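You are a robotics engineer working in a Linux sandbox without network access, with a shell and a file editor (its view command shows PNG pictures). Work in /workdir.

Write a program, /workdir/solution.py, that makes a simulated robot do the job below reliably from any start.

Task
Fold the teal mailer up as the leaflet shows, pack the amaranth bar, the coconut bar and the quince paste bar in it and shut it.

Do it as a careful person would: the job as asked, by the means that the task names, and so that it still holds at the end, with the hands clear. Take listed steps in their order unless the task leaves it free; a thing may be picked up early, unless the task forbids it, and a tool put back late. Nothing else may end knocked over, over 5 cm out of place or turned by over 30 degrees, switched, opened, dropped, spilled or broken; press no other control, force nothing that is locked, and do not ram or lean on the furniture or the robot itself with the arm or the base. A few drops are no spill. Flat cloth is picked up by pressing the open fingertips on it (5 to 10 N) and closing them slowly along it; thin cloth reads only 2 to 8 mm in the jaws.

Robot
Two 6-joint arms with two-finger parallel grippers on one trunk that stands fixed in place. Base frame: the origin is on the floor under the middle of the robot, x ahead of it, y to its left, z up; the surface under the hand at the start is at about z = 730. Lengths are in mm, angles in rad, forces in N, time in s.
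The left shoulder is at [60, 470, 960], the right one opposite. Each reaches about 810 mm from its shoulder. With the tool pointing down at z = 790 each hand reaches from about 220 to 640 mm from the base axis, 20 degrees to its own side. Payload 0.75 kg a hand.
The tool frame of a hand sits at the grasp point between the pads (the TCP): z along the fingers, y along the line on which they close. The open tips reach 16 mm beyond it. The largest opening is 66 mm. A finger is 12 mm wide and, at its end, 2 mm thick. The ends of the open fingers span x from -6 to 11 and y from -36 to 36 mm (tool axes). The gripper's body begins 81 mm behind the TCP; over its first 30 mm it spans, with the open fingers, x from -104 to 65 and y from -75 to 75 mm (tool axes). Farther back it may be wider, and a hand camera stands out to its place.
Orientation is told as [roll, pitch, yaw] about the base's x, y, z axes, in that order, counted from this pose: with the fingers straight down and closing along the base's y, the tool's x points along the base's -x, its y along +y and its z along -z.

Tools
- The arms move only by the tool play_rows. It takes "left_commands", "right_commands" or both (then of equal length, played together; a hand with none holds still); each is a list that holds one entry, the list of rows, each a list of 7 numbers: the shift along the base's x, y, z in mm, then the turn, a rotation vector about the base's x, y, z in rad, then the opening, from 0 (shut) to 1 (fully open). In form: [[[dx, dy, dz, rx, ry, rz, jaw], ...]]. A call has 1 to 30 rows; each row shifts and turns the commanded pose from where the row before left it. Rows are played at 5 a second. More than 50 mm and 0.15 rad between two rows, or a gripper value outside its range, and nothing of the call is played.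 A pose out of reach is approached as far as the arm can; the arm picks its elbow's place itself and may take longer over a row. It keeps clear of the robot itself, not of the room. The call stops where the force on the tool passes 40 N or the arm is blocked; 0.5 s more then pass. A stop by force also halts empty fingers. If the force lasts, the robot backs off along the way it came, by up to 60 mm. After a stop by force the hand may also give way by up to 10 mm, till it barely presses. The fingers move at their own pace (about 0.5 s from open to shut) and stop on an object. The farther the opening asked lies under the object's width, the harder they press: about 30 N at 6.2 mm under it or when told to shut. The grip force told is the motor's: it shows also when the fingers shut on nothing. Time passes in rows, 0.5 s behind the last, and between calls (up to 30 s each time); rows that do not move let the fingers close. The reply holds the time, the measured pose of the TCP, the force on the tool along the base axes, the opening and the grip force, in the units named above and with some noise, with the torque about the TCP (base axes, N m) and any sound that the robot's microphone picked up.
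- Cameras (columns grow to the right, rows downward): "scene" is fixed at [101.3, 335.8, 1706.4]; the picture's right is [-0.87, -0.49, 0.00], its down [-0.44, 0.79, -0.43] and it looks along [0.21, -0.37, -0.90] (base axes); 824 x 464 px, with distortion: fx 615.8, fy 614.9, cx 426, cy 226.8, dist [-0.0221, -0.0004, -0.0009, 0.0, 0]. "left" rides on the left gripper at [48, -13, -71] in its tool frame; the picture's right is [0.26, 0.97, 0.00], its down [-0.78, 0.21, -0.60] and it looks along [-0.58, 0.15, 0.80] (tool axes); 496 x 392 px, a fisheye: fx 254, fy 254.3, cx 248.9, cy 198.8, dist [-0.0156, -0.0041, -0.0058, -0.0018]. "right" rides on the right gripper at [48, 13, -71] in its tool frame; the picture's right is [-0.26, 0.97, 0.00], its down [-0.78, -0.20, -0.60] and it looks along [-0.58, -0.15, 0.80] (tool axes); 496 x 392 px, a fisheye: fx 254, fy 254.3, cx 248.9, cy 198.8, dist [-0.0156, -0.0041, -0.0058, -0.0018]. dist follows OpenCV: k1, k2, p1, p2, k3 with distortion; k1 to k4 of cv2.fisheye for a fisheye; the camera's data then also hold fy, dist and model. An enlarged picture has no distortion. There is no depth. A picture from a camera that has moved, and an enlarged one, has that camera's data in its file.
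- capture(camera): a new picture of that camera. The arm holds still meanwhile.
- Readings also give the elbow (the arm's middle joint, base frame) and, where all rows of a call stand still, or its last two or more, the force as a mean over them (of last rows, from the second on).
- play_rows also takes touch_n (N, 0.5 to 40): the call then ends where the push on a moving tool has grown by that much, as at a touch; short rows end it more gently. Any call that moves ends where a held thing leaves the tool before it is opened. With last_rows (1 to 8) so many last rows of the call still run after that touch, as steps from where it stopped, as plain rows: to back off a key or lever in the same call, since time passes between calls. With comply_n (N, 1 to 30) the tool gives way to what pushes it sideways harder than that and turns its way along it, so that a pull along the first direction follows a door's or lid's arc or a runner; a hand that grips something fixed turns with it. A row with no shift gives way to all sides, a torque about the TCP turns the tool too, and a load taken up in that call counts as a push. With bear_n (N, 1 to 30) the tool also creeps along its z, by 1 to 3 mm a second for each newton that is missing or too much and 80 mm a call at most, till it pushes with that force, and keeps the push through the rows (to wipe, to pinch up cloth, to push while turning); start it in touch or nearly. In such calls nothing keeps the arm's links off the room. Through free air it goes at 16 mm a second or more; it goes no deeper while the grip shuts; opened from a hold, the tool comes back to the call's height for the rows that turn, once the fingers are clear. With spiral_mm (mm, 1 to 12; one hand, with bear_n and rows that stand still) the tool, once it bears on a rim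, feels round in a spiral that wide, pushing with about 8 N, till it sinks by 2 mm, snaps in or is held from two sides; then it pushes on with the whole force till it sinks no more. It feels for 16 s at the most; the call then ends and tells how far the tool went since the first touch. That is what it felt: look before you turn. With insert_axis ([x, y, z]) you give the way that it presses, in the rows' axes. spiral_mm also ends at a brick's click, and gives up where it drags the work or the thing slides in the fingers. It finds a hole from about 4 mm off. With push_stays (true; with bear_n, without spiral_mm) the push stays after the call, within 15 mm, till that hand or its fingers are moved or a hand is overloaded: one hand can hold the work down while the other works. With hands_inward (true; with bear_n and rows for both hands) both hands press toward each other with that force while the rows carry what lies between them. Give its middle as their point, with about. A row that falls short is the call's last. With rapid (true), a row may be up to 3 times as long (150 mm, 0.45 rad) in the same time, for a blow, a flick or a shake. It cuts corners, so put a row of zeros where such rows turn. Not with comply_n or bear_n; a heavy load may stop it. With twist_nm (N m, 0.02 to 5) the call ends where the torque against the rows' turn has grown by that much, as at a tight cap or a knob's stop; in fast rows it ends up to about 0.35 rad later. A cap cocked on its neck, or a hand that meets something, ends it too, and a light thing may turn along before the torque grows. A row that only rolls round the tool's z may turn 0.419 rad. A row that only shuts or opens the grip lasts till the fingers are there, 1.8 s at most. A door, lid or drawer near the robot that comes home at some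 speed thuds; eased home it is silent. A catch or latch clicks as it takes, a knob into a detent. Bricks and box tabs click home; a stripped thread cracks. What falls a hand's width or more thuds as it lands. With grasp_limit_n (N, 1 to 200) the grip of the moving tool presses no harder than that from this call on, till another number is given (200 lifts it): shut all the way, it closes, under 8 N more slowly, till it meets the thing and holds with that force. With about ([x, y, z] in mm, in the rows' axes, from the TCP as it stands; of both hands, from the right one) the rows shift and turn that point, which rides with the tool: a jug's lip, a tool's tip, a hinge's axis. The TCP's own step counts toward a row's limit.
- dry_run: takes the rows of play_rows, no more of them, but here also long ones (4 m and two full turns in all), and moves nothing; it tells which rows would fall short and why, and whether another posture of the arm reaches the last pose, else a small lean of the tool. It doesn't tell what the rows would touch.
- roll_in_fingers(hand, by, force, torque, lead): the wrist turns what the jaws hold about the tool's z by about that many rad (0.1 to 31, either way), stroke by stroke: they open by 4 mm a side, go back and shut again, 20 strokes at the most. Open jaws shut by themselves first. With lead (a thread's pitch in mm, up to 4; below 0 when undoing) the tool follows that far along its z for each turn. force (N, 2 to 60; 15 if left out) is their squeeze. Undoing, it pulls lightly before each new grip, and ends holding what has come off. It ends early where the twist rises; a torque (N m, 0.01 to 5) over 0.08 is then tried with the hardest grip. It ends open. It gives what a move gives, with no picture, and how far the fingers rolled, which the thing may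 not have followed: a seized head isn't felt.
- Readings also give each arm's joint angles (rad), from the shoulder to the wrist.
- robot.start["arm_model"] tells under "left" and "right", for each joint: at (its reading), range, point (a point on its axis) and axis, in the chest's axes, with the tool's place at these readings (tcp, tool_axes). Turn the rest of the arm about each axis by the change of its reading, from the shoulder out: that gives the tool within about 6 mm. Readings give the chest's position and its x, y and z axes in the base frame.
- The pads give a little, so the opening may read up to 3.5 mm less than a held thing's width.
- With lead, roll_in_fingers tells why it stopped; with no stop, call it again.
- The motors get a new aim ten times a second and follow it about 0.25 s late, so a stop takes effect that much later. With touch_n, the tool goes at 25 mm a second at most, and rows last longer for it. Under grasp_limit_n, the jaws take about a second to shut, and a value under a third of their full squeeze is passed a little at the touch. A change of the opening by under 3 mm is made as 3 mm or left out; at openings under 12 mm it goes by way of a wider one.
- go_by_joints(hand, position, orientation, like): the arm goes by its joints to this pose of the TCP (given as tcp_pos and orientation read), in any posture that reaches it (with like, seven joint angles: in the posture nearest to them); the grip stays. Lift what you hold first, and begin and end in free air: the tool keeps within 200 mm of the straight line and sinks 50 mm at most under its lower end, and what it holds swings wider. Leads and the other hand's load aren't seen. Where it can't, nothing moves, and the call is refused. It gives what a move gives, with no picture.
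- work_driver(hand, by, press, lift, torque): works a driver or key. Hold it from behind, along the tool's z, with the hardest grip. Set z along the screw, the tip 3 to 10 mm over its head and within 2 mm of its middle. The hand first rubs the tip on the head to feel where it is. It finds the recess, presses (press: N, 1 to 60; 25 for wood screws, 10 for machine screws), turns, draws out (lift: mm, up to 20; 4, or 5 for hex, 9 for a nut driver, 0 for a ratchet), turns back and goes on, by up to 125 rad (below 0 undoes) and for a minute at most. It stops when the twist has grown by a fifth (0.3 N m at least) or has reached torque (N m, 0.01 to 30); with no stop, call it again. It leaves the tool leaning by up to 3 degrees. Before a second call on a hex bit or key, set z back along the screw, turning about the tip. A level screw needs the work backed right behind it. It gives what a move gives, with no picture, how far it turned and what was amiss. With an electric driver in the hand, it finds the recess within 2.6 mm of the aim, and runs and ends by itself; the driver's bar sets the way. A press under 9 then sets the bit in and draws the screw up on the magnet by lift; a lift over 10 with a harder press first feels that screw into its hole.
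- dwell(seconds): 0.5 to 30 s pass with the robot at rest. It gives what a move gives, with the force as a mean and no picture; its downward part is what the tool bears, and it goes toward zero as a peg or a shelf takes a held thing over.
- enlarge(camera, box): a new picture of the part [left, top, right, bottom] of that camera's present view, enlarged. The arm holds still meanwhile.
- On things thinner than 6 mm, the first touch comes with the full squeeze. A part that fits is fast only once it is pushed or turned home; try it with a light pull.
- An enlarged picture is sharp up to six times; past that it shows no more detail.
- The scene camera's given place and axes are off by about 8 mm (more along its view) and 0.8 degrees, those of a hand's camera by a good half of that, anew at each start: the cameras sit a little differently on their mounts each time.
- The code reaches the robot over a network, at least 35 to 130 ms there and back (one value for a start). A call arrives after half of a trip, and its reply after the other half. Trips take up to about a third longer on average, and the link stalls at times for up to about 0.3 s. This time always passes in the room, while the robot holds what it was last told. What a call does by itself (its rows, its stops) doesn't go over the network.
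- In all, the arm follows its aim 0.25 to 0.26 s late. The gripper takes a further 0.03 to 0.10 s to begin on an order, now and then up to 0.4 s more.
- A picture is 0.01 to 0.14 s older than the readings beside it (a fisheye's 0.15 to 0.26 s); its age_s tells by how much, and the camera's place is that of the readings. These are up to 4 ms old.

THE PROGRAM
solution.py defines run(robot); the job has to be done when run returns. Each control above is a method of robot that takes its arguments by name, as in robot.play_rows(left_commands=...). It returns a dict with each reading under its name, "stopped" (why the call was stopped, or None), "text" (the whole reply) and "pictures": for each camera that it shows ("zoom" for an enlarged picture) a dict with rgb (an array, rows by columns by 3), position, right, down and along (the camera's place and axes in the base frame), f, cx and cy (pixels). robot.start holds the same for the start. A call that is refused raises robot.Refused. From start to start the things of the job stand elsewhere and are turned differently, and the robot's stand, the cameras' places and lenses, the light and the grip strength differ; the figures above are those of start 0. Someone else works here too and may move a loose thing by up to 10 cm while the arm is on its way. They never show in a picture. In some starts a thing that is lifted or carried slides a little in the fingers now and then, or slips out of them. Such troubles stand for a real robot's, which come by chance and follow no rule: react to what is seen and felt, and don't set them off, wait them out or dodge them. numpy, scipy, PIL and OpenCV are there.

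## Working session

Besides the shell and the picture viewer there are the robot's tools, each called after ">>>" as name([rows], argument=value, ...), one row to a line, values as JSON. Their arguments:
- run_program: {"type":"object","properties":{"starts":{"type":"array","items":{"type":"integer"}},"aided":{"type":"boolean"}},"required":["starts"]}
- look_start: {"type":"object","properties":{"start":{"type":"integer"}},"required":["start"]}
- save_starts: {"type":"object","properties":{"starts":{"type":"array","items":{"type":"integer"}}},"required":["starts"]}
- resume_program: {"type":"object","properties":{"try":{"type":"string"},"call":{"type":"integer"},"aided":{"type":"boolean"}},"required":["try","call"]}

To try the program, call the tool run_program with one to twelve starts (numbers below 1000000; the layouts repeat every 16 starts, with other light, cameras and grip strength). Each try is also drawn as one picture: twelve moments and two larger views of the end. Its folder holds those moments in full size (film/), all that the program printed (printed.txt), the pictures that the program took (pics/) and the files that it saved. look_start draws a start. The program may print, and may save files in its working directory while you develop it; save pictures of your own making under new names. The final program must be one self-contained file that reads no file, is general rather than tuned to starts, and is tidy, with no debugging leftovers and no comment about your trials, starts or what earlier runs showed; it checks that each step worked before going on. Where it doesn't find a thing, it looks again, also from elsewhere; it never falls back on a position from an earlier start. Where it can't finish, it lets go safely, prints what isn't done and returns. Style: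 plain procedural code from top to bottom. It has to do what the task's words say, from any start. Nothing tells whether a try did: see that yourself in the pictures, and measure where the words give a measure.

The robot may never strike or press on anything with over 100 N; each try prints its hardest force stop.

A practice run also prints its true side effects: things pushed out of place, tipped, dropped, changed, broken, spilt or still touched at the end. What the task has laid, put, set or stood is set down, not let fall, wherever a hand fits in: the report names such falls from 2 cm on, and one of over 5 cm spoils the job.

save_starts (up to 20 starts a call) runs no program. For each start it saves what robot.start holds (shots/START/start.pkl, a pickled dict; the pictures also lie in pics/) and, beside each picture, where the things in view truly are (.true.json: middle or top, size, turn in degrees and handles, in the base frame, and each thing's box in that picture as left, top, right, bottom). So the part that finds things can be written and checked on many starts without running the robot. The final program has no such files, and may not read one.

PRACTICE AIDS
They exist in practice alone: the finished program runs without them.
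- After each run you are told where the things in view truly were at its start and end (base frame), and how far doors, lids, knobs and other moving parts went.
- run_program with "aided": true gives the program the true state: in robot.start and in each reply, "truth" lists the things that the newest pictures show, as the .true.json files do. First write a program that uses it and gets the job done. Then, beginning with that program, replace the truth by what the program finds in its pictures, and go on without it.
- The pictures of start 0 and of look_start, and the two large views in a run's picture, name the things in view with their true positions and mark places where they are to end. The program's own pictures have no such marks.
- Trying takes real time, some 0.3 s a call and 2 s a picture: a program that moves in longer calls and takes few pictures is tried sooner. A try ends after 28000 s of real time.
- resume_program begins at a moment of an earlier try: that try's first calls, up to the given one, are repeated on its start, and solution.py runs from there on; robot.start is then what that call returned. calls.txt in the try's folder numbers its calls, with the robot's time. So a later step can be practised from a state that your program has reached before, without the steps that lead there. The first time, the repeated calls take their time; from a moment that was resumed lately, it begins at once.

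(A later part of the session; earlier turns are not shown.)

```bash
cd /workdir; cat src/c_see.py src/d_track.py
```

```text
# ---------------------------------------------------------------- pictures

def project(picture, points, camera):
    """Pixels of points, for a camera pose (place, axes) given in the points' frame."""
    q = (np.atleast_2d(points) - camera[0]) @ camera[1]
    model, k = picture.get('model'), picture.get('dist')
    if model == 'fisheye':
        off = np.hypot(q[:, 0], q[:, 1]) + 1e-9
        angle = np.arctan2(off, q[:, 2])
        x, y = q[:, :2].T * angle * np.polyval([*k[3::-1], 1], angle ** 2) / off
    else:
        x, y = q[:, :2].T / np.maximum(q[:, 2], 1e-3)
        if model is not None:
            r2 = np.minimum(x * x + y * y, 2)
            gain = 1 + r2 * (k[0] + r2 * (k[1] + r2 * k[4]))
            x, y = (x * gain + 2 * k[2] * x * y + k[3] * (r2 + 2 * x * x),
                    y * gain + k[2] * (r2 + 2 * y * y) + 2 * k[3] * x * y)
    return np.column_stack([picture['f'] * x + picture['cx'], picture.get('fy', picture['f']) * y + picture['cy']])


def told_camera(picture):
    axes = np.column_stack([picture['right'], picture['down'], picture['along']]).astype(float)
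    u, _, v = np.linalg.svd(axes)
    return np.array(picture['position'], float), u @ v


def sample(image, pixels):
    """Values of a one-channel image at pixels of any shape; nan outside it."""
    flat = pixels.reshape(-1, pixels.shape[-2], 2).astype(np.float32)
    values = cv2.remap(image, flat[..., 0], flat[..., 1], cv2.INTER_LINEAR, borderValue=float('nan'))
    return values.reshape(pixels.shape[:-1])


def arm_parts(hand, tip, turn, joints, width):
    """Clouds of points whose hulls enclose an arm: the fingers, the hand's body, the forearm and the upper arm."""
    def block(xs, ys, zs):
        return np.array([(x, y, z) for x in xs for y in ys for z in zs], float)

    def finger(side, ups):
        return np.vstack([block(np.linspace(-3 - .34 * up, 10 + .21 * up + 5 * (up > 50), 3),
                                side * (width / 2 + np.linspace(-1, min(2.5 + .41 * up, 25), 3)), [TIP[2] + 1 - up])
                          for up in ups])

    parts = [finger(side, ups) for side in (1, -1) for ups in ((0, 25, 50), (56, 70, 90))]
    body = [block((-25, 25), (-80, 80), (-100, -70)), block((-118, 68), (-32, 32), (-140, -68)),
            block((-38, 38), (-38, 38), (-205, -135))]
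    ball = block(*[(-45, 45)] * 3)
    wrist, elbow = tip - turn @ (TIP + 200 * UP), shoulder(hand) + about_z(-SIDE[hand] * joints[0]) @ about_y(joints[1]) @ LINKS[1]
    return ([(part - TIP) @ turn.T + tip for part in parts + body]
            + [np.vstack([ball + wrist, ball + elbow]), np.vstack([ball + elbow, ball + shoulder(hand)])])


def prepare(picture, camera, hiding):
    """Add per pixel the amounts of teal and of warm colour, their shares of the brightness,
    and how far the view is free of the `hiding` clouds."""
    image = cv2.GaussianBlur(picture['rgb'].astype(np.float32), (0, 0), .6)
    grey = (image.min(2) > .8 * image.max(2)) & (image.min(2) > 70) & (image.max(2) < 235)
    cast = np.median(image[grey], 0) if grey.sum() > 2000 else np.ones(3, np.float32)
    r, g, b = picture['channels'] = cv2.split(image * cast.mean() / cast)
    picture['teal'] = .6 * g + .4 * b - r, (np.minimum(g, 1.15 * b) - r) / (g + 25)
    picture['warm'] = r - np.minimum(g, b), 1.5 * (r - np.minimum(g, b)) / (r + 25)
    picture['free'] = free = np.full(r.shape, 9999, np.float32)
    for distance, cloud in sorted(((np.linalg.norm(cloud - camera[0], axis=1).min(), cloud) for cloud in hiding),
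                                  key=lambda pair: -pair[0]):
        cloud = (cloud[:, None] + cloud[None]).reshape(-1, 3) / 2
        ahead = (cloud - camera[0]) @ camera[1][:, 2] > .15 * np.linalg.norm(cloud - camera[0], axis=1)
        if ahead.sum() > 2:
            hull = cv2.convexHull(np.round(project(picture, cloud[ahead], camera)).astype(np.int32))
            cv2.fillConvexPoly(free, hull, float(distance))
    if picture.get('model') == 'fisheye':
        rows, columns = np.indices(r.shape)
        free[np.hypot(columns - picture['cx'], rows - picture['cy']) > .485 * r.shape[1]] = 0
    return picture


def edge_points(angles, chosen=slice(None)):
    """The sample points on the panels' rims, in the mailer's frame, and the rims' directions."""
    turns, shifts = (np.array(part)[EDGE_PANEL[chosen]] for part in zip(*panel_frames(angles).values()))
    return np.einsum('nij,nj->ni', turns, EDGE_POINT[chosen]) + shifts, np.einsum('nij,nj->ni', turns, EDGE_ALONG[chosen])


def first_hits(eye, points, angles):
    """For rays from the eye through points: how far the card is (1 at the point), and whether it is teal there."""
    nearest, teal = np.full(len(points), np.inf), np.zeros(len(points), bool)
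    for panel, (turn, shift) in zip(PANELS.values(), panel_frames(angles).values()):
        source, rays = (eye - shift) @ turn, (points - eye) @ turn + 1e-9
        face = (np.clip(source[2], -HALF_CARD, HALF_CARD) - source[2]) / rays[:, 2]
        face[~inside(panel.outline, source[:2] + face[:, None] * rays[:, :2]) | (face <= 0)] = np.inf
        starts, steps = panel.outline - source[:2], np.roll(panel.outline, -1, 0) - panel.outline
        skew = rays[:, :1] * steps[:, 1] - rays[:, 1:2] * steps[:, 0]
        rim = (starts[:, 0] * steps[:, 1] - starts[:, 1] * steps[:, 0]) / skew
        share = (starts[:, 0] * rays[:, 1:2] - starts[:, 1] * rays[:, :1]) / skew
        rim[(np.abs(share - .5) > .5) | (np.abs(source[2] + rim * rays[:, 2:]) > HALF_CARD) | (rim <= 0)] = np.inf
        reach = np.minimum(face, rim.min(1))
        teal = np.where(reach < nearest, (face == reach) | panel.creased[rim.argmin(1)], teal)
        nearest = np.minimum(nearest, reach)
    return nearest, teal


def edge_pixels(picture, camera, angles):
    """For the rim points where teal is seen to end: their numbers, pixels, outward directions and pixels per mm."""
    points, along = edge_points(angles)
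    pixels, distance = project(picture, points, camera), np.linalg.norm(points - camera[0], axis=1)
    chosen = np.flatnonzero((sample(picture['free'], pixels[None])[0] > distance) & ((points - camera[0]) @ camera[1][:, 2] > 10))
    points, along, pixels, distance = points[chosen], along[chosen], pixels[chosen], distance[chosen]
    aside = np.cross((points - camera[0]) / distance[:, None], along)
    lengthwise = np.linalg.norm(aside, axis=1)
    aside /= lengthwise[:, None] + 1e-9
    reach, teal = (part.reshape(4, -1) for part in first_hits(
        camera[0], np.vstack([points + way * aside for way in (-1.8, -.4, .4, 1.8)]), angles))
    usable = ((teal[0] == teal[1]) & (teal[1] != teal[2]) & (teal[2] == teal[3]) & (lengthwise > .3)
              & (np.abs(reach[1:3] - 1).min(0) * distance < 6))
    tangent = project(picture, points + along, camera) - pixels
    across = np.column_stack([tangent[:, 1], -tangent[:, 0]]) / (np.linalg.norm(tangent, axis=1)[:, None] + 1e-9)
    across *= np.sign(((project(picture, points + aside, camera) - pixels) * across).sum(1) * (teal[1] - .5))[:, None]
    return chosen[usable], pixels[usable], across[usable], picture['f'] / distance[usable]


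def find_edges(colour, pixels, outward, reach):
    """From each pixel, the way along `outward` to where a colour ends; nan if not within `reach` pixels."""
    steps = np.arange(-np.ceil(reach.max()) - 3, np.ceil(reach.max()) + 3.1, .5)
    probes = pixels[:, None] + outward[:, None] * steps[None, :, None]
    amount, share = (sample(image, probes) for image in colour)
    middle = steps[5:-5]
    fall = np.nan_to_num(amount[:, 3:-7] - amount[:, 7:-3]) / (np.nan_to_num(amount[:, :-10]).clip(0) + 20)
    good = (share[:, :-10] > .2) & (np.minimum(share[:, 10:], share[:, 8:-2]) < .6 * share[:, :-10])
    score = np.where(good & (np.abs(middle) < reach[:, None] + .5), fall * np.exp(-.35 * (middle / reach[:, None]) ** 2), 0)
    best, rows = np.clip(score.argmax(1), 1, len(middle) - 2), np.arange(len(pixels))
    before, peak, after = fall[rows, best - 1], fall[rows, best], fall[rows, best + 1]
    fine = np.clip(.5 * (before - after) / np.minimum(before - 2 * peak + after, -1e-6), -1, 1)
    return np.where(score.max(1) > .12, middle[best] + .5 * fine, np.nan)


def support(picture, camera, angles):
    """How well the picture shows the outline that these crease angles give."""
    chosen, pixels, outward, scale = edge_pixels(picture, camera, angles)
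    if not len(chosen):
        return 0
    ways = find_edges(picture['teal'], pixels, outward, np.clip(3 * scale, 2.5, 45))
    return np.nan_to_num(1 / (1 + (ways / scale / 2) ** 2), nan=-.5).sum()


def fit_outline(picture, camera, angles, spread, loose=None, reaches=(12, 8, 5, 3, 2, 1.5), pivot=(0, 0, 0)):
    """Refine a camera's pose in the mailer's frame, and the crease angles named in `loose`.

    `spread` tells how far the pose may be off (shifts in mm, turns about `pivot` in rad) and
    `loose` the same for angles. Gives the pose, the angles, the number of outline points that
    fit, and their share of those that should be seen."""
    names, pivot = list(loose or {}), np.asarray(pivot, float)
    spread = np.array([*spread, *[loose[name] for name in names]], float)
    nudges = np.diag([.02] * 3 + [1e-4] * 3 + [.02] * len(names))

    def state(x):
        turn = turn_by(x[3:6])
        return ((pivot + turn @ (camera[0] - pivot) + x[:3], turn @ camera[1]),
                {**angles, **{name: angles.get(name, 0) + change for name, change in zip(names, x[6:])}})

    def misses(x):
        pose, folded = state(x)
        return ((project(picture, edge_points(folded, chosen)[0], pose) - targets) * outward).sum(1) / noise

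    x, fitting, expected = np.zeros(len(spread)), 0, 1
    for reach in reaches:
        chosen, pixels, outward, scale = edge_pixels(picture, *state(x))
        if len(chosen) < 8:
            break
        ways, expected = find_edges(picture['teal'], pixels, outward, np.clip(reach * scale, 2.5, 45)), len(chosen)
        targets = pixels + outward * np.nan_to_num(ways)[:, None]
        found = ~np.isnan(ways) & (sample(picture['free'], (targets + 2 * outward)[None])[0] > picture['f'] / scale)
        chosen, targets, outward, noise = chosen[found], targets[found], outward[found], np.hypot(.6, .5 * scale[found])
        if len(chosen) < 8:
            break
        for _ in range(3):
            miss = misses(x)
            slopes = np.column_stack([(misses(x + nudge) - miss) / nudge.sum() for nudge in nudges])
            weight = .3 / (1 + (miss / max(reach / 2.5, .8)) ** 2)
            information = (slopes.T * weight) @ slopes + np.diag(spread ** -2)
            x = x - np.linalg.solve(information, (slopes.T * weight) @ miss + x / spread ** 2)
        fitting = int((np.abs(misses(x)) < 1.2).sum())
    return *state(x), fitting, fitting / expected


# The fingers as the hand's camera sees them: outline points in the tool frame and their directions.

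def finger_outline(width):
    points, directions = [], []
    for side in (1, -1):
        face = width / 2 - .08
        for a in np.linspace(2, 36, 18):
            points.append([8.5 + .209 * a, side * (face + .99 + .408 * a), TIP[2] - a])
            directions.append([.209, side * .408, -1])
        for a in np.linspace(.15, .85, 7):
            points.append([8.5 - 10.05 * a, side * face, TIP[2]])
            directions.append([1, 0, 0])
        for a in np.linspace(2, 44, 18):
            points.append([-1.55 - .339 * a, side * (face + .088 * a), TIP[2] - a])
            directions.append([.339, -side * .088, 1])
    return np.array(points), np.array(directions)


def measure_mount(hand, picture):
    """Where the hand's camera really sits in the tool frame, from the open fingers in its picture."""
    place, turn = read_pose(hand)
    told = told_camera(picture)
    nominal = ((told[0] - place) @ turn, turn.T @ told[1])
    points, directions = finger_outline(world.reply[hand + '_width'])

    def mount(x):
        return nominal[0] + x[:3], turn_by(x[3:]) @ nominal[1]

    def outline(x):
        pixels = project(picture, points, mount(x))
        tangent = project(picture, points + .1 * directions, mount(x)) - pixels
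        across = np.column_stack([tangent[:, 1], -tangent[:, 0]]) / np.linalg.norm(tangent, axis=1)[:, None]
        middles = np.repeat(pixels.reshape(2, -1, 2).mean(1), len(points) // 2, 0)
        return pixels, across * np.sign(((pixels - middles) * across).sum(1))[:, None]

    def contrast(x):
        pixels, out = outline(x)
        return np.nansum(np.clip(sample(shade, pixels + 3 * out) - sample(shade, pixels - 3 * out), -.5, .5))

    bright = cv2.GaussianBlur(picture['rgb'].astype(np.float32), (0, 0), .6).max(2)
    shade, sideways = np.log(bright + 30), np.arange(-10, 10.1, 1.25)
    x = max((np.r_[nominal[1] @ [a, b, c], 0, 0, 0] for a in sideways for b in sideways for c in (-9, -4.5, 0, 4.5, 9)),
            key=contrast)
    for reach in (7, 4, 2, 2):
        pixels, out = outline(x)
        steps = np.arange(-reach - 1, reach + 1.1, .25)
        values = sample(bright, pixels[:, None] + out[:, None] * steps[None, :, None])
        rise = np.nan_to_num(values[:, 4:] - values[:, :-4])
        targets, clear = pixels + out * steps[2:-2][rise.argmax(1), None], rise.max(1) > 8
        x = least_squares(lambda x: np.r_[((project(picture, points, mount(x)) - targets) * out).sum(1) * clear,
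                                          x / [8, 8, 8, .008, .008, .008]],
                          x, loss='cauchy', f_scale=max(.7, reach / 5), x_scale=[1, 1, 1, .005, .005, .005]).x
    return mount(x)


# ---------------------------------------------------------------- keeping track of the mailer

TABLE = 730.
GRID_STEP = 4.
GRID = np.stack(np.meshgrid(np.arange(-100, 1000, GRID_STEP), np.arange(-800, 600, GRID_STEP), indexing='ij'), -1)


def from_above(image, picture, camera, height):
    """An image laid out on the level plane at this height, one value per grid cell."""
    points = np.column_stack([GRID.reshape(-1, 2), np.full(GRID[..., 0].size, height)])
    pixels = project(picture, points, camera)
    pixels[(points - camera[0]) @ camera[1][:, 2] < 20] = -9
    return sample(image, pixels.reshape(GRID.shape))


def search_mailer(picture, camera, turns, radius):
    """The place whose outline covers the teal best, within `radius` of the present one, and how well."""
    teal = from_above(np.where(picture['free'] < 9999, np.nan, picture['teal'][1]), picture, camera, box.centre[2])
    evidence = np.where(np.isnan(teal), 0, np.where(teal > .22, 1, -.5)).astype(np.float32)
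    far = np.linalg.norm(GRID - box.centre[:2], axis=2) > radius
    frames, eye, best = panel_frames(box.angles), camera[0] - box.centre, (-np.inf,)
    for change in turns:
        turn, shape = about_z(change) @ box.turn, np.zeros((161, 161), np.uint8)
        for name, panel in PANELS.items():
            corners = (np.pad(panel.outline, ((0, 0), (0, 1))) @ frames[name][0].T + frames[name][1]) @ turn.T
            shadow = corners + (corners - eye) * corners[:, 2:] / (eye[2] - corners[:, 2:])
            cv2.fillPoly(shape, [np.round((shadow[:, 1::-1] / GRID_STEP + 80) * 16).astype(np.int32)], 1, shift=4)
        pattern = 2. * shape - cv2.dilate(shape, np.ones((11, 11), np.uint8))
        match = np.where(far, -np.inf, cv2.filter2D(evidence, -1, pattern.astype(np.float32), borderType=0))
        cell = np.unravel_index(match.argmax(), match.shape)
        if match[cell] > best[0]:
            best = (match[cell], np.array([*GRID[cell], box.centre[2]]), turn, match[cell] / shape.sum())
    return best[1:]


def in_box_frame(camera):
    return in_box(camera[0]), box.turn.T @ camera[1]


def hiding_parts(viewer=None):
    """The parts of the arms that can be in a camera's way; for a hand's own camera, only its fingers."""
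    return [part for hand in SIDE for part in arm_parts(
        hand, *tip_pose(hand), read_joints(hand), world.reply[hand + '_width'])[:4 if hand == viewer else None]]


def scene_view():
    return prepare(world.robot.capture(camera='scene')['pictures']['scene'], world.scene_camera, hiding_parts())


def scene_zoom(points, margin):
    """An enlarged scene picture of these points and `margin` mm around them."""
    picture = world.scene_picture
    height, width = picture['rgb'].shape[:2]
    pixels = project(picture, points, world.scene_camera)
    room = margin * picture['f'] / np.linalg.norm(np.mean(points, 0) - world.scene_camera[0])
    low, high = pixels.min(0) - room, pixels.max(0) + room
    half = np.array([width, height]) / 2 * np.clip(((high - low) / [width, height]).max(), 1 / 6, .99)
    middle = np.clip((low + high) / 2, half, [width, height] - half)
    area = [float(v) for v in (*(middle - half), *(middle + half))]
    return prepare(world.robot.enlarge(camera='scene', box=area)['pictures']['zoom'], world.scene_camera, hiding_parts())


def mailer_zoom(margin=25):
    return scene_zoom(edge_points(box.angles)[0] @ box.turn.T + box.centre, margin)


def set_box_by(seen, camera):
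    """Put the mailer where a camera, seen at this pose in its frame, says."""
    box.turn = about_z(heading(camera[1] @ seen[1].T))
    box.centre = np.array([*(camera[0] - box.turn @ seen[0])[:2], box.centre[2]])


def doubts(angles):
    """How far each crease that has been bent may be from the angle that it is thought to have."""
    return {name: 4 for name, angle in angles.items() if angle}


def find_again(radius, turn):
    """Find the mailer with the scene camera, if it may be so many mm and degrees from where it was."""
    box.centre, box.turn, _ = search_mailer(scene_view(), world.scene_camera, np.radians(np.arange(-turn, turn + 1, 3)), radius)
    seen = fit_outline(mailer_zoom(), in_box_frame(world.scene_camera), box.angles,
                       (6, 6, .01, 1e-5, 1e-5, .05), doubts(box.angles))[0]
    set_box_by(seen, world.scene_camera)


def hand_view(hand):
    """A picture from the hand's camera at rest, and where that camera is thought to be."""
    time.sleep(.25)
    picture = world.robot.capture(camera=hand)['pictures'][hand]
    if not hasattr(arms[hand], 'mount'):
        arms[hand].mount = measure_mount(hand, picture)
    hiding = hiding_parts(hand)
    if hand == LEFT and world.carried:
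        tip, turn = tip_pose(hand)
        level = about_z(heading(turn))
        hiding.append(tip + np.array([(x, y, z) for x in (-54, 54) for y in (-21, 21) for z in (-8, 15)]) @ level.T)
    return prepare(picture, hand_camera(hand), hiding), hand_camera(hand)


def hand_camera(hand):
    (tip, turn), mount = tip_pose(hand), arms[hand].mount
    return tip + turn @ (mount[0] - TIP), turn @ mount[1]


def tip_by_camera(hand, camera):
    mount = arms[hand].mount
    turn = camera[1] @ mount[1].T
    return camera[0] - turn @ (mount[0] - TIP), turn


def sighting_misses(hand, sightings, errors):
    misses = [errors / ERROR_SPREAD]
    for joints, seen_tip, seen_turn in sightings:
        tip, turn = tip_at(hand, joints, errors)
        misses += [(tip - seen_tip) / 1.5, turn_of(turn @ seen_turn.T) / .008]
    return np.concatenate(misses)


def best_choice(picture, camera, angles, choices, lead=0):
    """The crease angles changed by the choice that the picture supports best, if it is better by `lead`."""
    return max([(support(picture, camera, angles) + lead, angles)]
               + [(support(picture, camera, {**angles, **choice}), {**angles, **choice}) for choice in choices],
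               key=lambda pair: pair[0])[1]


def look(hand, choices=()):
    """Measure with the hand's camera where the mailer lies beside its fingertips, and its crease angles.

    `choices` lists what some of these angles may be. If the outline fits badly, the mailer is
    sought in a wider range, and then every bent crease too."""
    arms[hand].offset = np.zeros(3)
    picture, camera = hand_view(hand)
    tip, fits = in_box(tip_pose(hand)[0]), []

    def fit(seen, angles):
        return fit_outline(picture, seen, angles, (4, 4, 2, .012, .012, .025), doubts(angles), pivot=tip)

    for wider, all_creases in ((False, False), (True, False), (True, True)):
        seen, angles = in_box_frame(camera), box.angles
        if wider:
            seen = fit_outline(picture, seen, angles, (15, 15, 2, .005, .005, .08), reaches=(26, 20, 14), pivot=tip)[0]
        if choices or all_creases:
            near, angles = fit(seen, angles)[:2]
            angles = best_choice(picture, near, angles, choices)
            for name in PANELS if all_creases else ():
                if angles.get(name):
                    angles = best_choice(picture, near, angles, [{name: angle} for angle in range(-45, 131, 5)], 8)
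        fits.append(fit(seen, angles))
        looked(hand, *fits[-1][2:], tip_by_camera(hand, fits[-1][0])[0] - tip, fits[-1][1])  #D
        if fits[-1][3] > .78:
            break
    seen, angles, fitting, share = max(fits, key=lambda fit: fit[2] * fit[3])
    if fitting < 30 or share < .6:
        raise Amiss(f'the {hand} camera does not see the mailer as it should lie')
    box.angles, box.turn = angles, about_z(heading(camera[1] @ seen[1].T))
    shift = tip_pose(hand)[0] - at(*tip_by_camera(hand, seen)[0])
    box.centre, arms[hand].offset = box.centre + shift * [1, 1, 0], -shift * UP


def measure(hand, crease, low, high, step=4):
    look(hand, [{crease: angle} for angle in range(low, high + 1, step)])
    return box.angles[crease]


# ---------------------------------------------------------------- getting ready

def aside(hand):
    return np.array([350., 290 * SIDE[hand] - 30, 960]), DOWN


def stand_aside(*hands, jaw=None):
    travel_both({hand: (*aside(hand), jaw) for hand in hands or SIDE})


def begin(robot):
    world.robot, world.reply, world.clicks = robot, robot.start, 0
    world.holder, world.carried, world.set_on, world.packed = None, None, {}, []
    world.scene_picture = robot.start['pictures']['scene']
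    world.scene_camera = told_camera(world.scene_picture)
    box.centre, box.turn, box.angles = np.array([400, -100, TABLE + HALF_CARD]), np.eye(3), {}
    for hand, arm in arms.items():
        arm.errors, arm.offset = np.zeros(12), np.zeros(3)
        arm.extra_leads = np.zeros((2, 6)) + [0, -.0066, .001, .001, -.001, 0]
        arm.jaw, arm.turn = .95, DOWN
        command_outright(hand, joints_for(hand, *aside(hand)))


def find_blank():
    """Find the flat blank in the scene picture; gives that camera's pose in the blank's frame."""
    box.centre, box.turn, quality = search_mailer(scene_view(), world.scene_camera, np.radians(np.arange(0, 360, 4)), 500)
    if quality < .35:
        raise Amiss('the flat mailer is not to be seen')
    picture, seen = mailer_zoom(40), in_box_frame(world.scene_camera)
    seen = fit_outline(picture, seen, {}, (20, 20, 12, .005, .005, .05), reaches=(20, 14, 9, 6))[0]
    return fit_outline(picture, seen, {}, (20, 20, 12, .012, .012, .05))[0]


def survey():
    """Look at the flat blank from several poses; that gives its place, the arms' errors and the scene camera's."""
    scene_seen, sightings = find_blank(), {hand: [] for hand in SIDE}
    middle = np.array([np.clip(box.centre[0], 330, 380), np.clip(box.centre[1], -110, -40), box.centre[2]])
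    for hand, side in SIDE.items():
        for place, lean, spin in (((40, 70, 150), 18, 0), ((10, 20, 100), 35, -55), ((60, 50, 110), 25, 35)):
            travel(hand, middle + np.multiply(place, (1, side, 1)), leaning(lean, 100 * side, 180 + spin * side))
            picture, camera = hand_view(hand)
            centre, turn, _ = search_mailer(picture, camera, np.radians(np.arange(-10, 11, 2.5)), 70)
            seen = (camera[0] - centre) @ turn, turn.T @ camera[1]
            seen = fit_outline(picture, seen, {}, (15, 15, 12, .06, .06, .06), reaches=(25, 18, 12, 8))[0]
            seen, _, fitting, share = fit_outline(picture, seen, {}, (15, 15, 12, .06, .06, .06))
            if fitting >= 50 and share >= .6:
                sightings[hand].append((read_joints(hand), *tip_by_camera(hand, seen)))
        stand_aside(hand)
        if not sightings[hand]:
            raise Amiss(f'the {hand} camera does not see the mailer')

    def placed(x, hand):
        return [(joints, x[:3] + about_z(x[3]) @ tip, about_z(x[3]) @ turn) for joints, tip, turn in sightings[hand]]

    def misses(x):
        return np.concatenate([[(x[2] - TABLE - HALF_CARD) / 3]] + [
            sighting_misses(hand, placed(x, hand), errors) for hand, errors in zip(SIDE, x[4:].reshape(2, -1))])

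    x = least_squares(misses, np.r_[box.centre, heading(box.turn), np.zeros(24)], loss='soft_l1',
                      x_scale=np.r_[5, 5, 5, .02, ERROR_SPREAD, ERROR_SPREAD]).x
    box.centre, box.turn = x[:3], about_z(x[3])
    world.scene_camera = at(*scene_seen[0]), box.turn @ scene_seen[1]
    for hand, errors in zip(SIDE, x[4:].reshape(2, -1)):
        arms[hand].errors = errors
```

```bash
cd /workdir; cat src/e_drag.py src/f_fold.py
```

```text
# ---------------------------------------------------------------- moving the mailer on the table

FACING = -np.pi / 2                             # the lid points away from the robot
PLATFORM = 262.                                 # nearer than this the hands meet the robot's platform
TRAILING = 9.                                   # how far a dragging fingertip stays behind its command
# Where the mailer has to lie for the hands to reach it: x, y and yaw.
TUCK_PLACE = np.array([287, -60, FACING])
FRONT_PLACE = np.array([382, -58, FACING])
EAR_PLACE = np.array([368, -52, FACING])
SIDE_PLACES = {LEFT: np.array([372, -64, FACING + .04]), RIGHT: np.array([376, 42, FACING - .05])}
LID_PLACE = np.array([376, 38, FACING])
PACK_PLACE = np.array([375, -42, FACING])
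SIDE_SPOTS = [(-178, 30), (178, 30), (-113, 30), (113, 30)]
FLAT_SPOTS = [(-178, 0), (178, 0), (-113, 0), (113, 0), (-100, 80), (100, 80), (0, 236), (0, 160), (-50, -82), (50, -82), (0, 0)]


def in_easy_reach(hand, tip, turn):
    try:
        return joints_for(hand, tip, turn)[1] < SHOULDER_STOP - .05
    except Amiss:
        return False


def pressing_turn(hand, tips):
    """The least outward lean at which the hand reaches all these places; None if there is none."""
    for lean in (18, 24, 30, 36):
        turn = leaning(lean, 100 * SIDE[hand], 180 - 40 * SIDE[hand])
        if all(tip[0] > PLATFORM + 15 and in_easy_reach(hand, tip, turn) for tip in tips[[0, len(tips) // 2, -1]]):
            return turn
    return None


def drag_plan(centre, angle, spots):
    """For each hand a spot to press, its way and the hand's turn, to slide the mailer to a new place."""
    parts = np.linspace(0, 1, int(max(np.linalg.norm(centre - box.centre) / 9, abs(angle) / .05)) + 2)
    ways = [np.array([box.centre + (centre - box.centre) * part + about_z(angle * part) @ box.turn @ [*spot, 0]
                      for part in parts]) for spot in spots]
    usable = {hand: [(way, turn) for way in ways for turn in [pressing_turn(hand, way)] if turn is not None]
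              for hand in SIDE}
    pairs = [(np.linalg.norm(a[0][0] - b[0][0]), {LEFT: a, RIGHT: b}) for a in usable[LEFT] for b in usable[RIGHT]
             if (a[0] - b[0])[:, 1].min() > 110 and np.linalg.norm(a[0][0] - b[0][0]) > 175]
    return max(pairs, key=lambda pair: pair[0])[1] if pairs else None


def drag(plan):
    travel_both({hand: (way[0] + 45 * UP, turn, 0) for hand, (way, turn) in plan.items()})
    play({hand: rows_to(hand, way[0] + 1.5 * UP, step=12) for hand, (way, _) in plan.items()})
    rows = {}
    for hand, (way, _) in plan.items():
        last = way[-1] - way[-2]
        slack = last * min(TRAILING, 3 * np.linalg.norm(way[-1] - way[0])) / (np.linalg.norm(last) + 1e-6)
        shifts = [np.zeros(3)] * 5 + list(np.diff(way, axis=0)) + [slack / 2] * 2 + [np.zeros(3)]
        rows[hand] = [[*map(float, shift), 0., 0., 0., 0.] for shift in shifts]
    play(rows, bear_n=6)
    play({hand: [[*map(float, 12 * UP - np.array(part[-2][:3]) * .5), 0., 0., 0., 0.]] * 5 for hand, part in rows.items()})
    for hand in SIDE:
        resync(hand)


def off_place(place):
    """The shift and the turn that bring the mailer to this place."""
    return np.append(place[:2] - box.centre[:2], 0), (place[2] - heading(box.turn) + np.pi) % (2 * np.pi) - np.pi


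def lies_at(place, near, square):
    shift, angle = off_place(place)
    return np.linalg.norm(shift) < near and abs(angle) < np.radians(square)


def slide_to(place, spots):
    """Unless it lies there, slide the mailer to this place with a fingertip of each hand on it."""
    if lies_at(place, 12, 4):
        return
    for _ in range(8):
        shift, angle = off_place(place)
        for turned, shifted in ((1, 1), (.5, .5), (.33, .33), (.2, .5), (.3, 0), (0, .5), (.15, 0)):
            centre = box.centre + shifted * shift
            plan = drag_plan(centre, turned * angle, spots) if abs(turned * angle) < 1 else None
            if plan:
                break
        else:
            raise Amiss('the mailer lies where the hands can not slide it')
        drag(plan)
        box.centre, box.turn = centre, about_z(turned * angle) @ box.turn
        stand_aside()
        find_again(80, 30)
        tell(f'dragged {turned} {shifted}')  #D
        if lies_at(place, 9, 3):
            return
    raise Amiss('the mailer does not slide to the working place')


# ---------------------------------------------------------------- fingers on panels

def toe(turn, jaw):
    """From between the fingers' ends to the lowest corner of the lower finger."""
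    corners = np.array([(x, y * (jaw * OPENING / 2 + .5), 0) for x in (-5, 5) for y in (-1, 1)]) @ turn.T
    weights = np.exp(2 * (corners[:, 2].min() - corners[:, 2]))
    return weights @ corners / weights.sum()


def hold(hand, spot, turn, force):
    """Press the shut fingertips on a flat part of the mailer."""
    travel(hand, at(*own(hand, *spot)) - 95 * turn[:, 2], turn, 0)
    look(hand)
    point = at(*own(hand, *spot, HALF_CARD))
    place_tip(hand, point - 9 * turn[:, 2], tries=1)
    touch_down(hand, point - toe(turn, 0), force)


def panel_axes(panel, angles):
    """The directions from a panel's crease to its far edge, and out of its inner face."""
    frame = box.turn @ panel_frames({**box.angles, **angles})[panel][0]
    return frame @ np.cross(UP, PANELS[panel].axis), frame[:, 2]


def toe_to_edge(hand, panel, edge, force):
    """Set the lower finger on the table outside an edge and slide it in till it pushes on the edge."""
    arm, out = arms[hand], box.turn @ np.cross(UP, PANELS[panel].axis)
    reach, foot = toe(arm.turn, arm.jaw), np.array([*on_panel(panel, edge)[:2], table_height()])
    place_tip(hand, foot + 8 * out + 8 * UP - reach)
    arm.offset = arm.offset + (foot[2] - reach[2] - touch_down(hand, foot + 8 * out - reach, 2.5)) * UP
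    play({hand: rows_to(hand, push=-6 * UP) + rows_to(hand, foot - reach, push=-2.5 * out - 6 * UP, step=4)
          + rows_to(hand, push=-force * out - 6 * UP)})


def prise(hand, creases, panel, edge, top, force):
    """Push on a flat panel's edge and carry it up; once it has slipped off, it stays a little raised."""
    toe_to_edge(hand, panel, edge, force)
    reach, rows = toe(arms[hand].turn, arms[hand].jaw), []
    for part in np.linspace(0, 1, 7)[1:]:
        angles = {crease: part * top / len(creases) for crease in creases}
        tip, (out, normal) = on_panel(panel, edge, angles) - reach, panel_axes(panel, angles)
        rows += rows_to(hand, tip, push=force * (.2 * part * normal - (1 + .3 * part) * out), step=6)
    play({hand: rows})
    shot(hand, 'prising')  #D
    move(hand, tip + 12 * (out - normal), push=np.zeros(3), step=14)
    shot(hand, 'prised')  #D


def behind(hand, panel, edge, angles, depth):
    """Where the fingertips are when the lower finger reaches `depth` behind a panel's edge."""
    arm, (out, normal) = arms[hand], panel_axes(panel, angles)
    along = out * (arm.turn[:, 2] @ out) + normal * (arm.turn[:, 2] @ normal)
    point = on_panel(panel, edge, angles) + depth * (unit(along) if along @ normal < 0 else -out)
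    return np.array([*point[:2], max(point[2], box.centre[2] + 1)]) - toe(arm.turn, arm.jaw)


def beside(hand, panel, edge, depth, gap):
    """The same for the panel as it is, but `gap` farther out."""
    return behind(hand, panel, edge, {}, depth) + gap * box.turn @ np.cross(UP, PANELS[panel].axis)


def swing(hand, panel, edge, poses, depths, force, step):
    """Lead the lower finger behind a panel's edge through these sets of crease angles."""
    play({hand: [row for angles, depth in zip(poses, np.broadcast_to(depths, len(poses)))
                 for row in rows_to(hand, behind(hand, panel, edge, angles, depth),
                                    push=force * panel_axes(panel, angles)[1], step=step)]})


def touching(panel, point, angles, turn, gap=0, fingers=(-1, 1)):
    """Where a finger's end is, or both shut, when it lies against a panel's outside and ends over this point."""
    edges = np.array([(x, side * y, -up) for up in range(0, 64, 3) for side in fingers
                      for x in (-5 - .339 * up, 5 + .209 * up) for y in (.088 * up, 1 + .408 * up)])
    edges = edges @ turn.T @ box.turn @ panel_frames({**box.angles, **angles})[panel][0] + point
    over = edges[inside(PANELS[panel].outline, edges), 2]
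    return on_panel(panel, point - (over.max(initial=0) + HALF_CARD + gap) * UP, angles)


# ---------------------------------------------------------------- the tuck flap, the front and the back

SPRING_BACK = .62                               # how much of a farther bend stays in a crease


def survey_edge(panel, edge, height, crease, low, high, step=4):
    """Bring the right hand over a panel's edge, on its outside, and measure a crease from there."""
    place_tip(RIGHT, beside(RIGHT, panel, edge, 0, 12) + height * UP, tries=1, step=20)
    return measure(RIGHT, crease, low, high, step)


def crease_flap(name, edge, turn_at, prising, top, seconds, wanted):
    """With the right hand, prise a flap up and bend it over till it stays at the wanted angle."""
    travel(RIGHT, on_panel(name, edge) + 50 * UP - toe(turn_at(0), 1), turn_at(0), 1)
    angle = measure(RIGHT, name, 0, 120)
    for _ in range(4):
        if angle > wanted - 6:
            return
        if angle < 8:
            prise(RIGHT, [name], name, edge, *prising)
            angle = survey_edge(name, edge, 45, name, 0, 40, 2)
        arms[RIGHT].turn = turn_at(angle)
        if angle < 12:
            toe_to_edge(RIGHT, name, edge, 4)
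        else:
            place_tip(RIGHT, beside(RIGHT, name, edge, 12, 8), tries=1)
        for part in np.array_split(np.linspace(angle + 8, top, 14), 2):
            arms[RIGHT].turn = turn_at(part[0])
            swing(RIGHT, name, edge, [{name: stop} for stop in part], 12, 4, 9)
        shot(RIGHT, 'bent')  #D
        wait(seconds)
        swing(RIGHT, name, edge - 2 * UP, [{name: stop} for stop in np.linspace(top - 10, 65, 6)], 10, 0, 14)
        lift(RIGHT, 45)
        box.angles[name] = wanted
        angle = measure(RIGHT, name, 0, 120)
        if angle > 50:
            top = min(top + (wanted - angle) / SPRING_BACK, 175)
    if angle < wanted - 6:
        raise Amiss(f'the {name} flap does not stay up')


def crease_tuck():
    """Crease the tuck flap to just under square: so it will press on the front wall and hold the lid shut."""
    slide_to(TUCK_PLACE, FLAT_SPOTS)
    hold(LEFT, (10, 135), tool(LEFT, 32, -20, -120), 16)
    turn, edge = tool(RIGHT, 28, 0, 180, (8, 90)), np.array([30, 262.9, -HALF_CARD])
    crease_flap('tuck', edge, lambda angle: turn, (44, 8), TUCK_TOP, .5, TUCK_WANTED)
    lift(LEFT, 40)


def lift_back():
    """Bend the back wall so far that the lid's end stays off the table."""
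    slide_to(TUCK_PLACE, SIDE_SPOTS + [(0, 0)])
    hold(LEFT, (25, -4), tool(LEFT, 25, 0, -150), 14)
    turn, edge = tool(RIGHT, 25, 0, 180, (18, 90)), np.array([30, 211.4, -HALF_CARD])
    travel(RIGHT, on_panel('lid', edge) + box.turn @ [0, 14, 76] - toe(turn, 1), turn, 1)
    look(RIGHT)
    if box.angles.get('back', 0) < 4:
        prise(RIGHT, ['back'], 'lid', edge, 38, 4)
        box.angles['back'] = 7
    first = survey_edge('lid', edge, 72, 'back', 0, 30, 2)
    move(RIGHT, beside(RIGHT, 'lid', edge, 18, 14), step=14)
    angles = np.interp(range(9), [0, 4, 8], [first, first + 20, 70])
    swing(RIGHT, 'lid', edge, [{'back': angle, 'lid': min(10, angle - first)} for angle in angles], 18, 1.5, 14)
    shot(RIGHT, 'bent')  #D
    swing(RIGHT, 'lid', edge, [{'back': angle} for angle in (60, 50, 42)], 18, 0, 25)
    lift(RIGHT, 50)
    box.angles['back'] = 26
    if measure(RIGHT, 'back', 0, 50, 2) < 17:
        raise Amiss('the back wall has not come up')
    lift(LEFT, 70)
    stand_aside()


def raise_front():
    slide_to(FRONT_PLACE, SIDE_SPOTS)
    hold(LEFT, (25, 35), tool(LEFT, 28, 15, -150), 17)
    edge = np.array([42, -110.1, -HALF_CARD])

    def turn_at(angle):
        return tool(RIGHT, 8, 0, 0, (14 if angle < 70 else 19, -90))

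    crease_flap('front', edge, turn_at, (42, 12), 138, 30, 85)
    lift(LEFT, 40)


def raise_back():
    slide_to(FRONT_PLACE, SIDE_SPOTS)
    lift(LEFT, 50)
    hold(LEFT, (125, -10), tool(LEFT, 40, 0, 0), 14)
    turn, edge, top = tool(RIGHT, 41, 0, 0, (8, 90)), np.array([15, 211.4, -HALF_CARD]), 146
    travel(RIGHT, at(110, 60, 190), turn, 1)
    travel(RIGHT, beside(RIGHT, 'lid', edge, 18, 8) - 70 * turn[:, 2], turn)
    look(RIGHT)
    for _ in range(3):
        first, lid = box.angles['back'], box.angles.get('lid', 0)
        place_tip(RIGHT, beside(RIGHT, 'lid', edge, 18, 8), tries=1)
        angles = np.linspace(first, top, int((top - first) / 8))
        swing(RIGHT, 'lid', edge, [{'back': angle, 'lid': lid + min(10, (angle - first) / 3)} for angle in angles],
              np.interp(angles, [25, 70], [16, 26]), 1.5, 14)
        shot(RIGHT, 'bent')  #D
        wait(20)
        wait(20)
        swing(RIGHT, 'lid', edge - 2 * UP, [{'back': angle} for angle in np.linspace(top - 3, 80, 6)], 20, 0, 20)
        lift(RIGHT, 60)
        box.angles.update(back=84, lid=9)
        if measure(RIGHT, 'back', 20, 110, 3) > 77:
            stand_aside(RIGHT)
            lift(LEFT, 90)
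            return
        top += 5
    raise Amiss('the back wall does not stay up')
```

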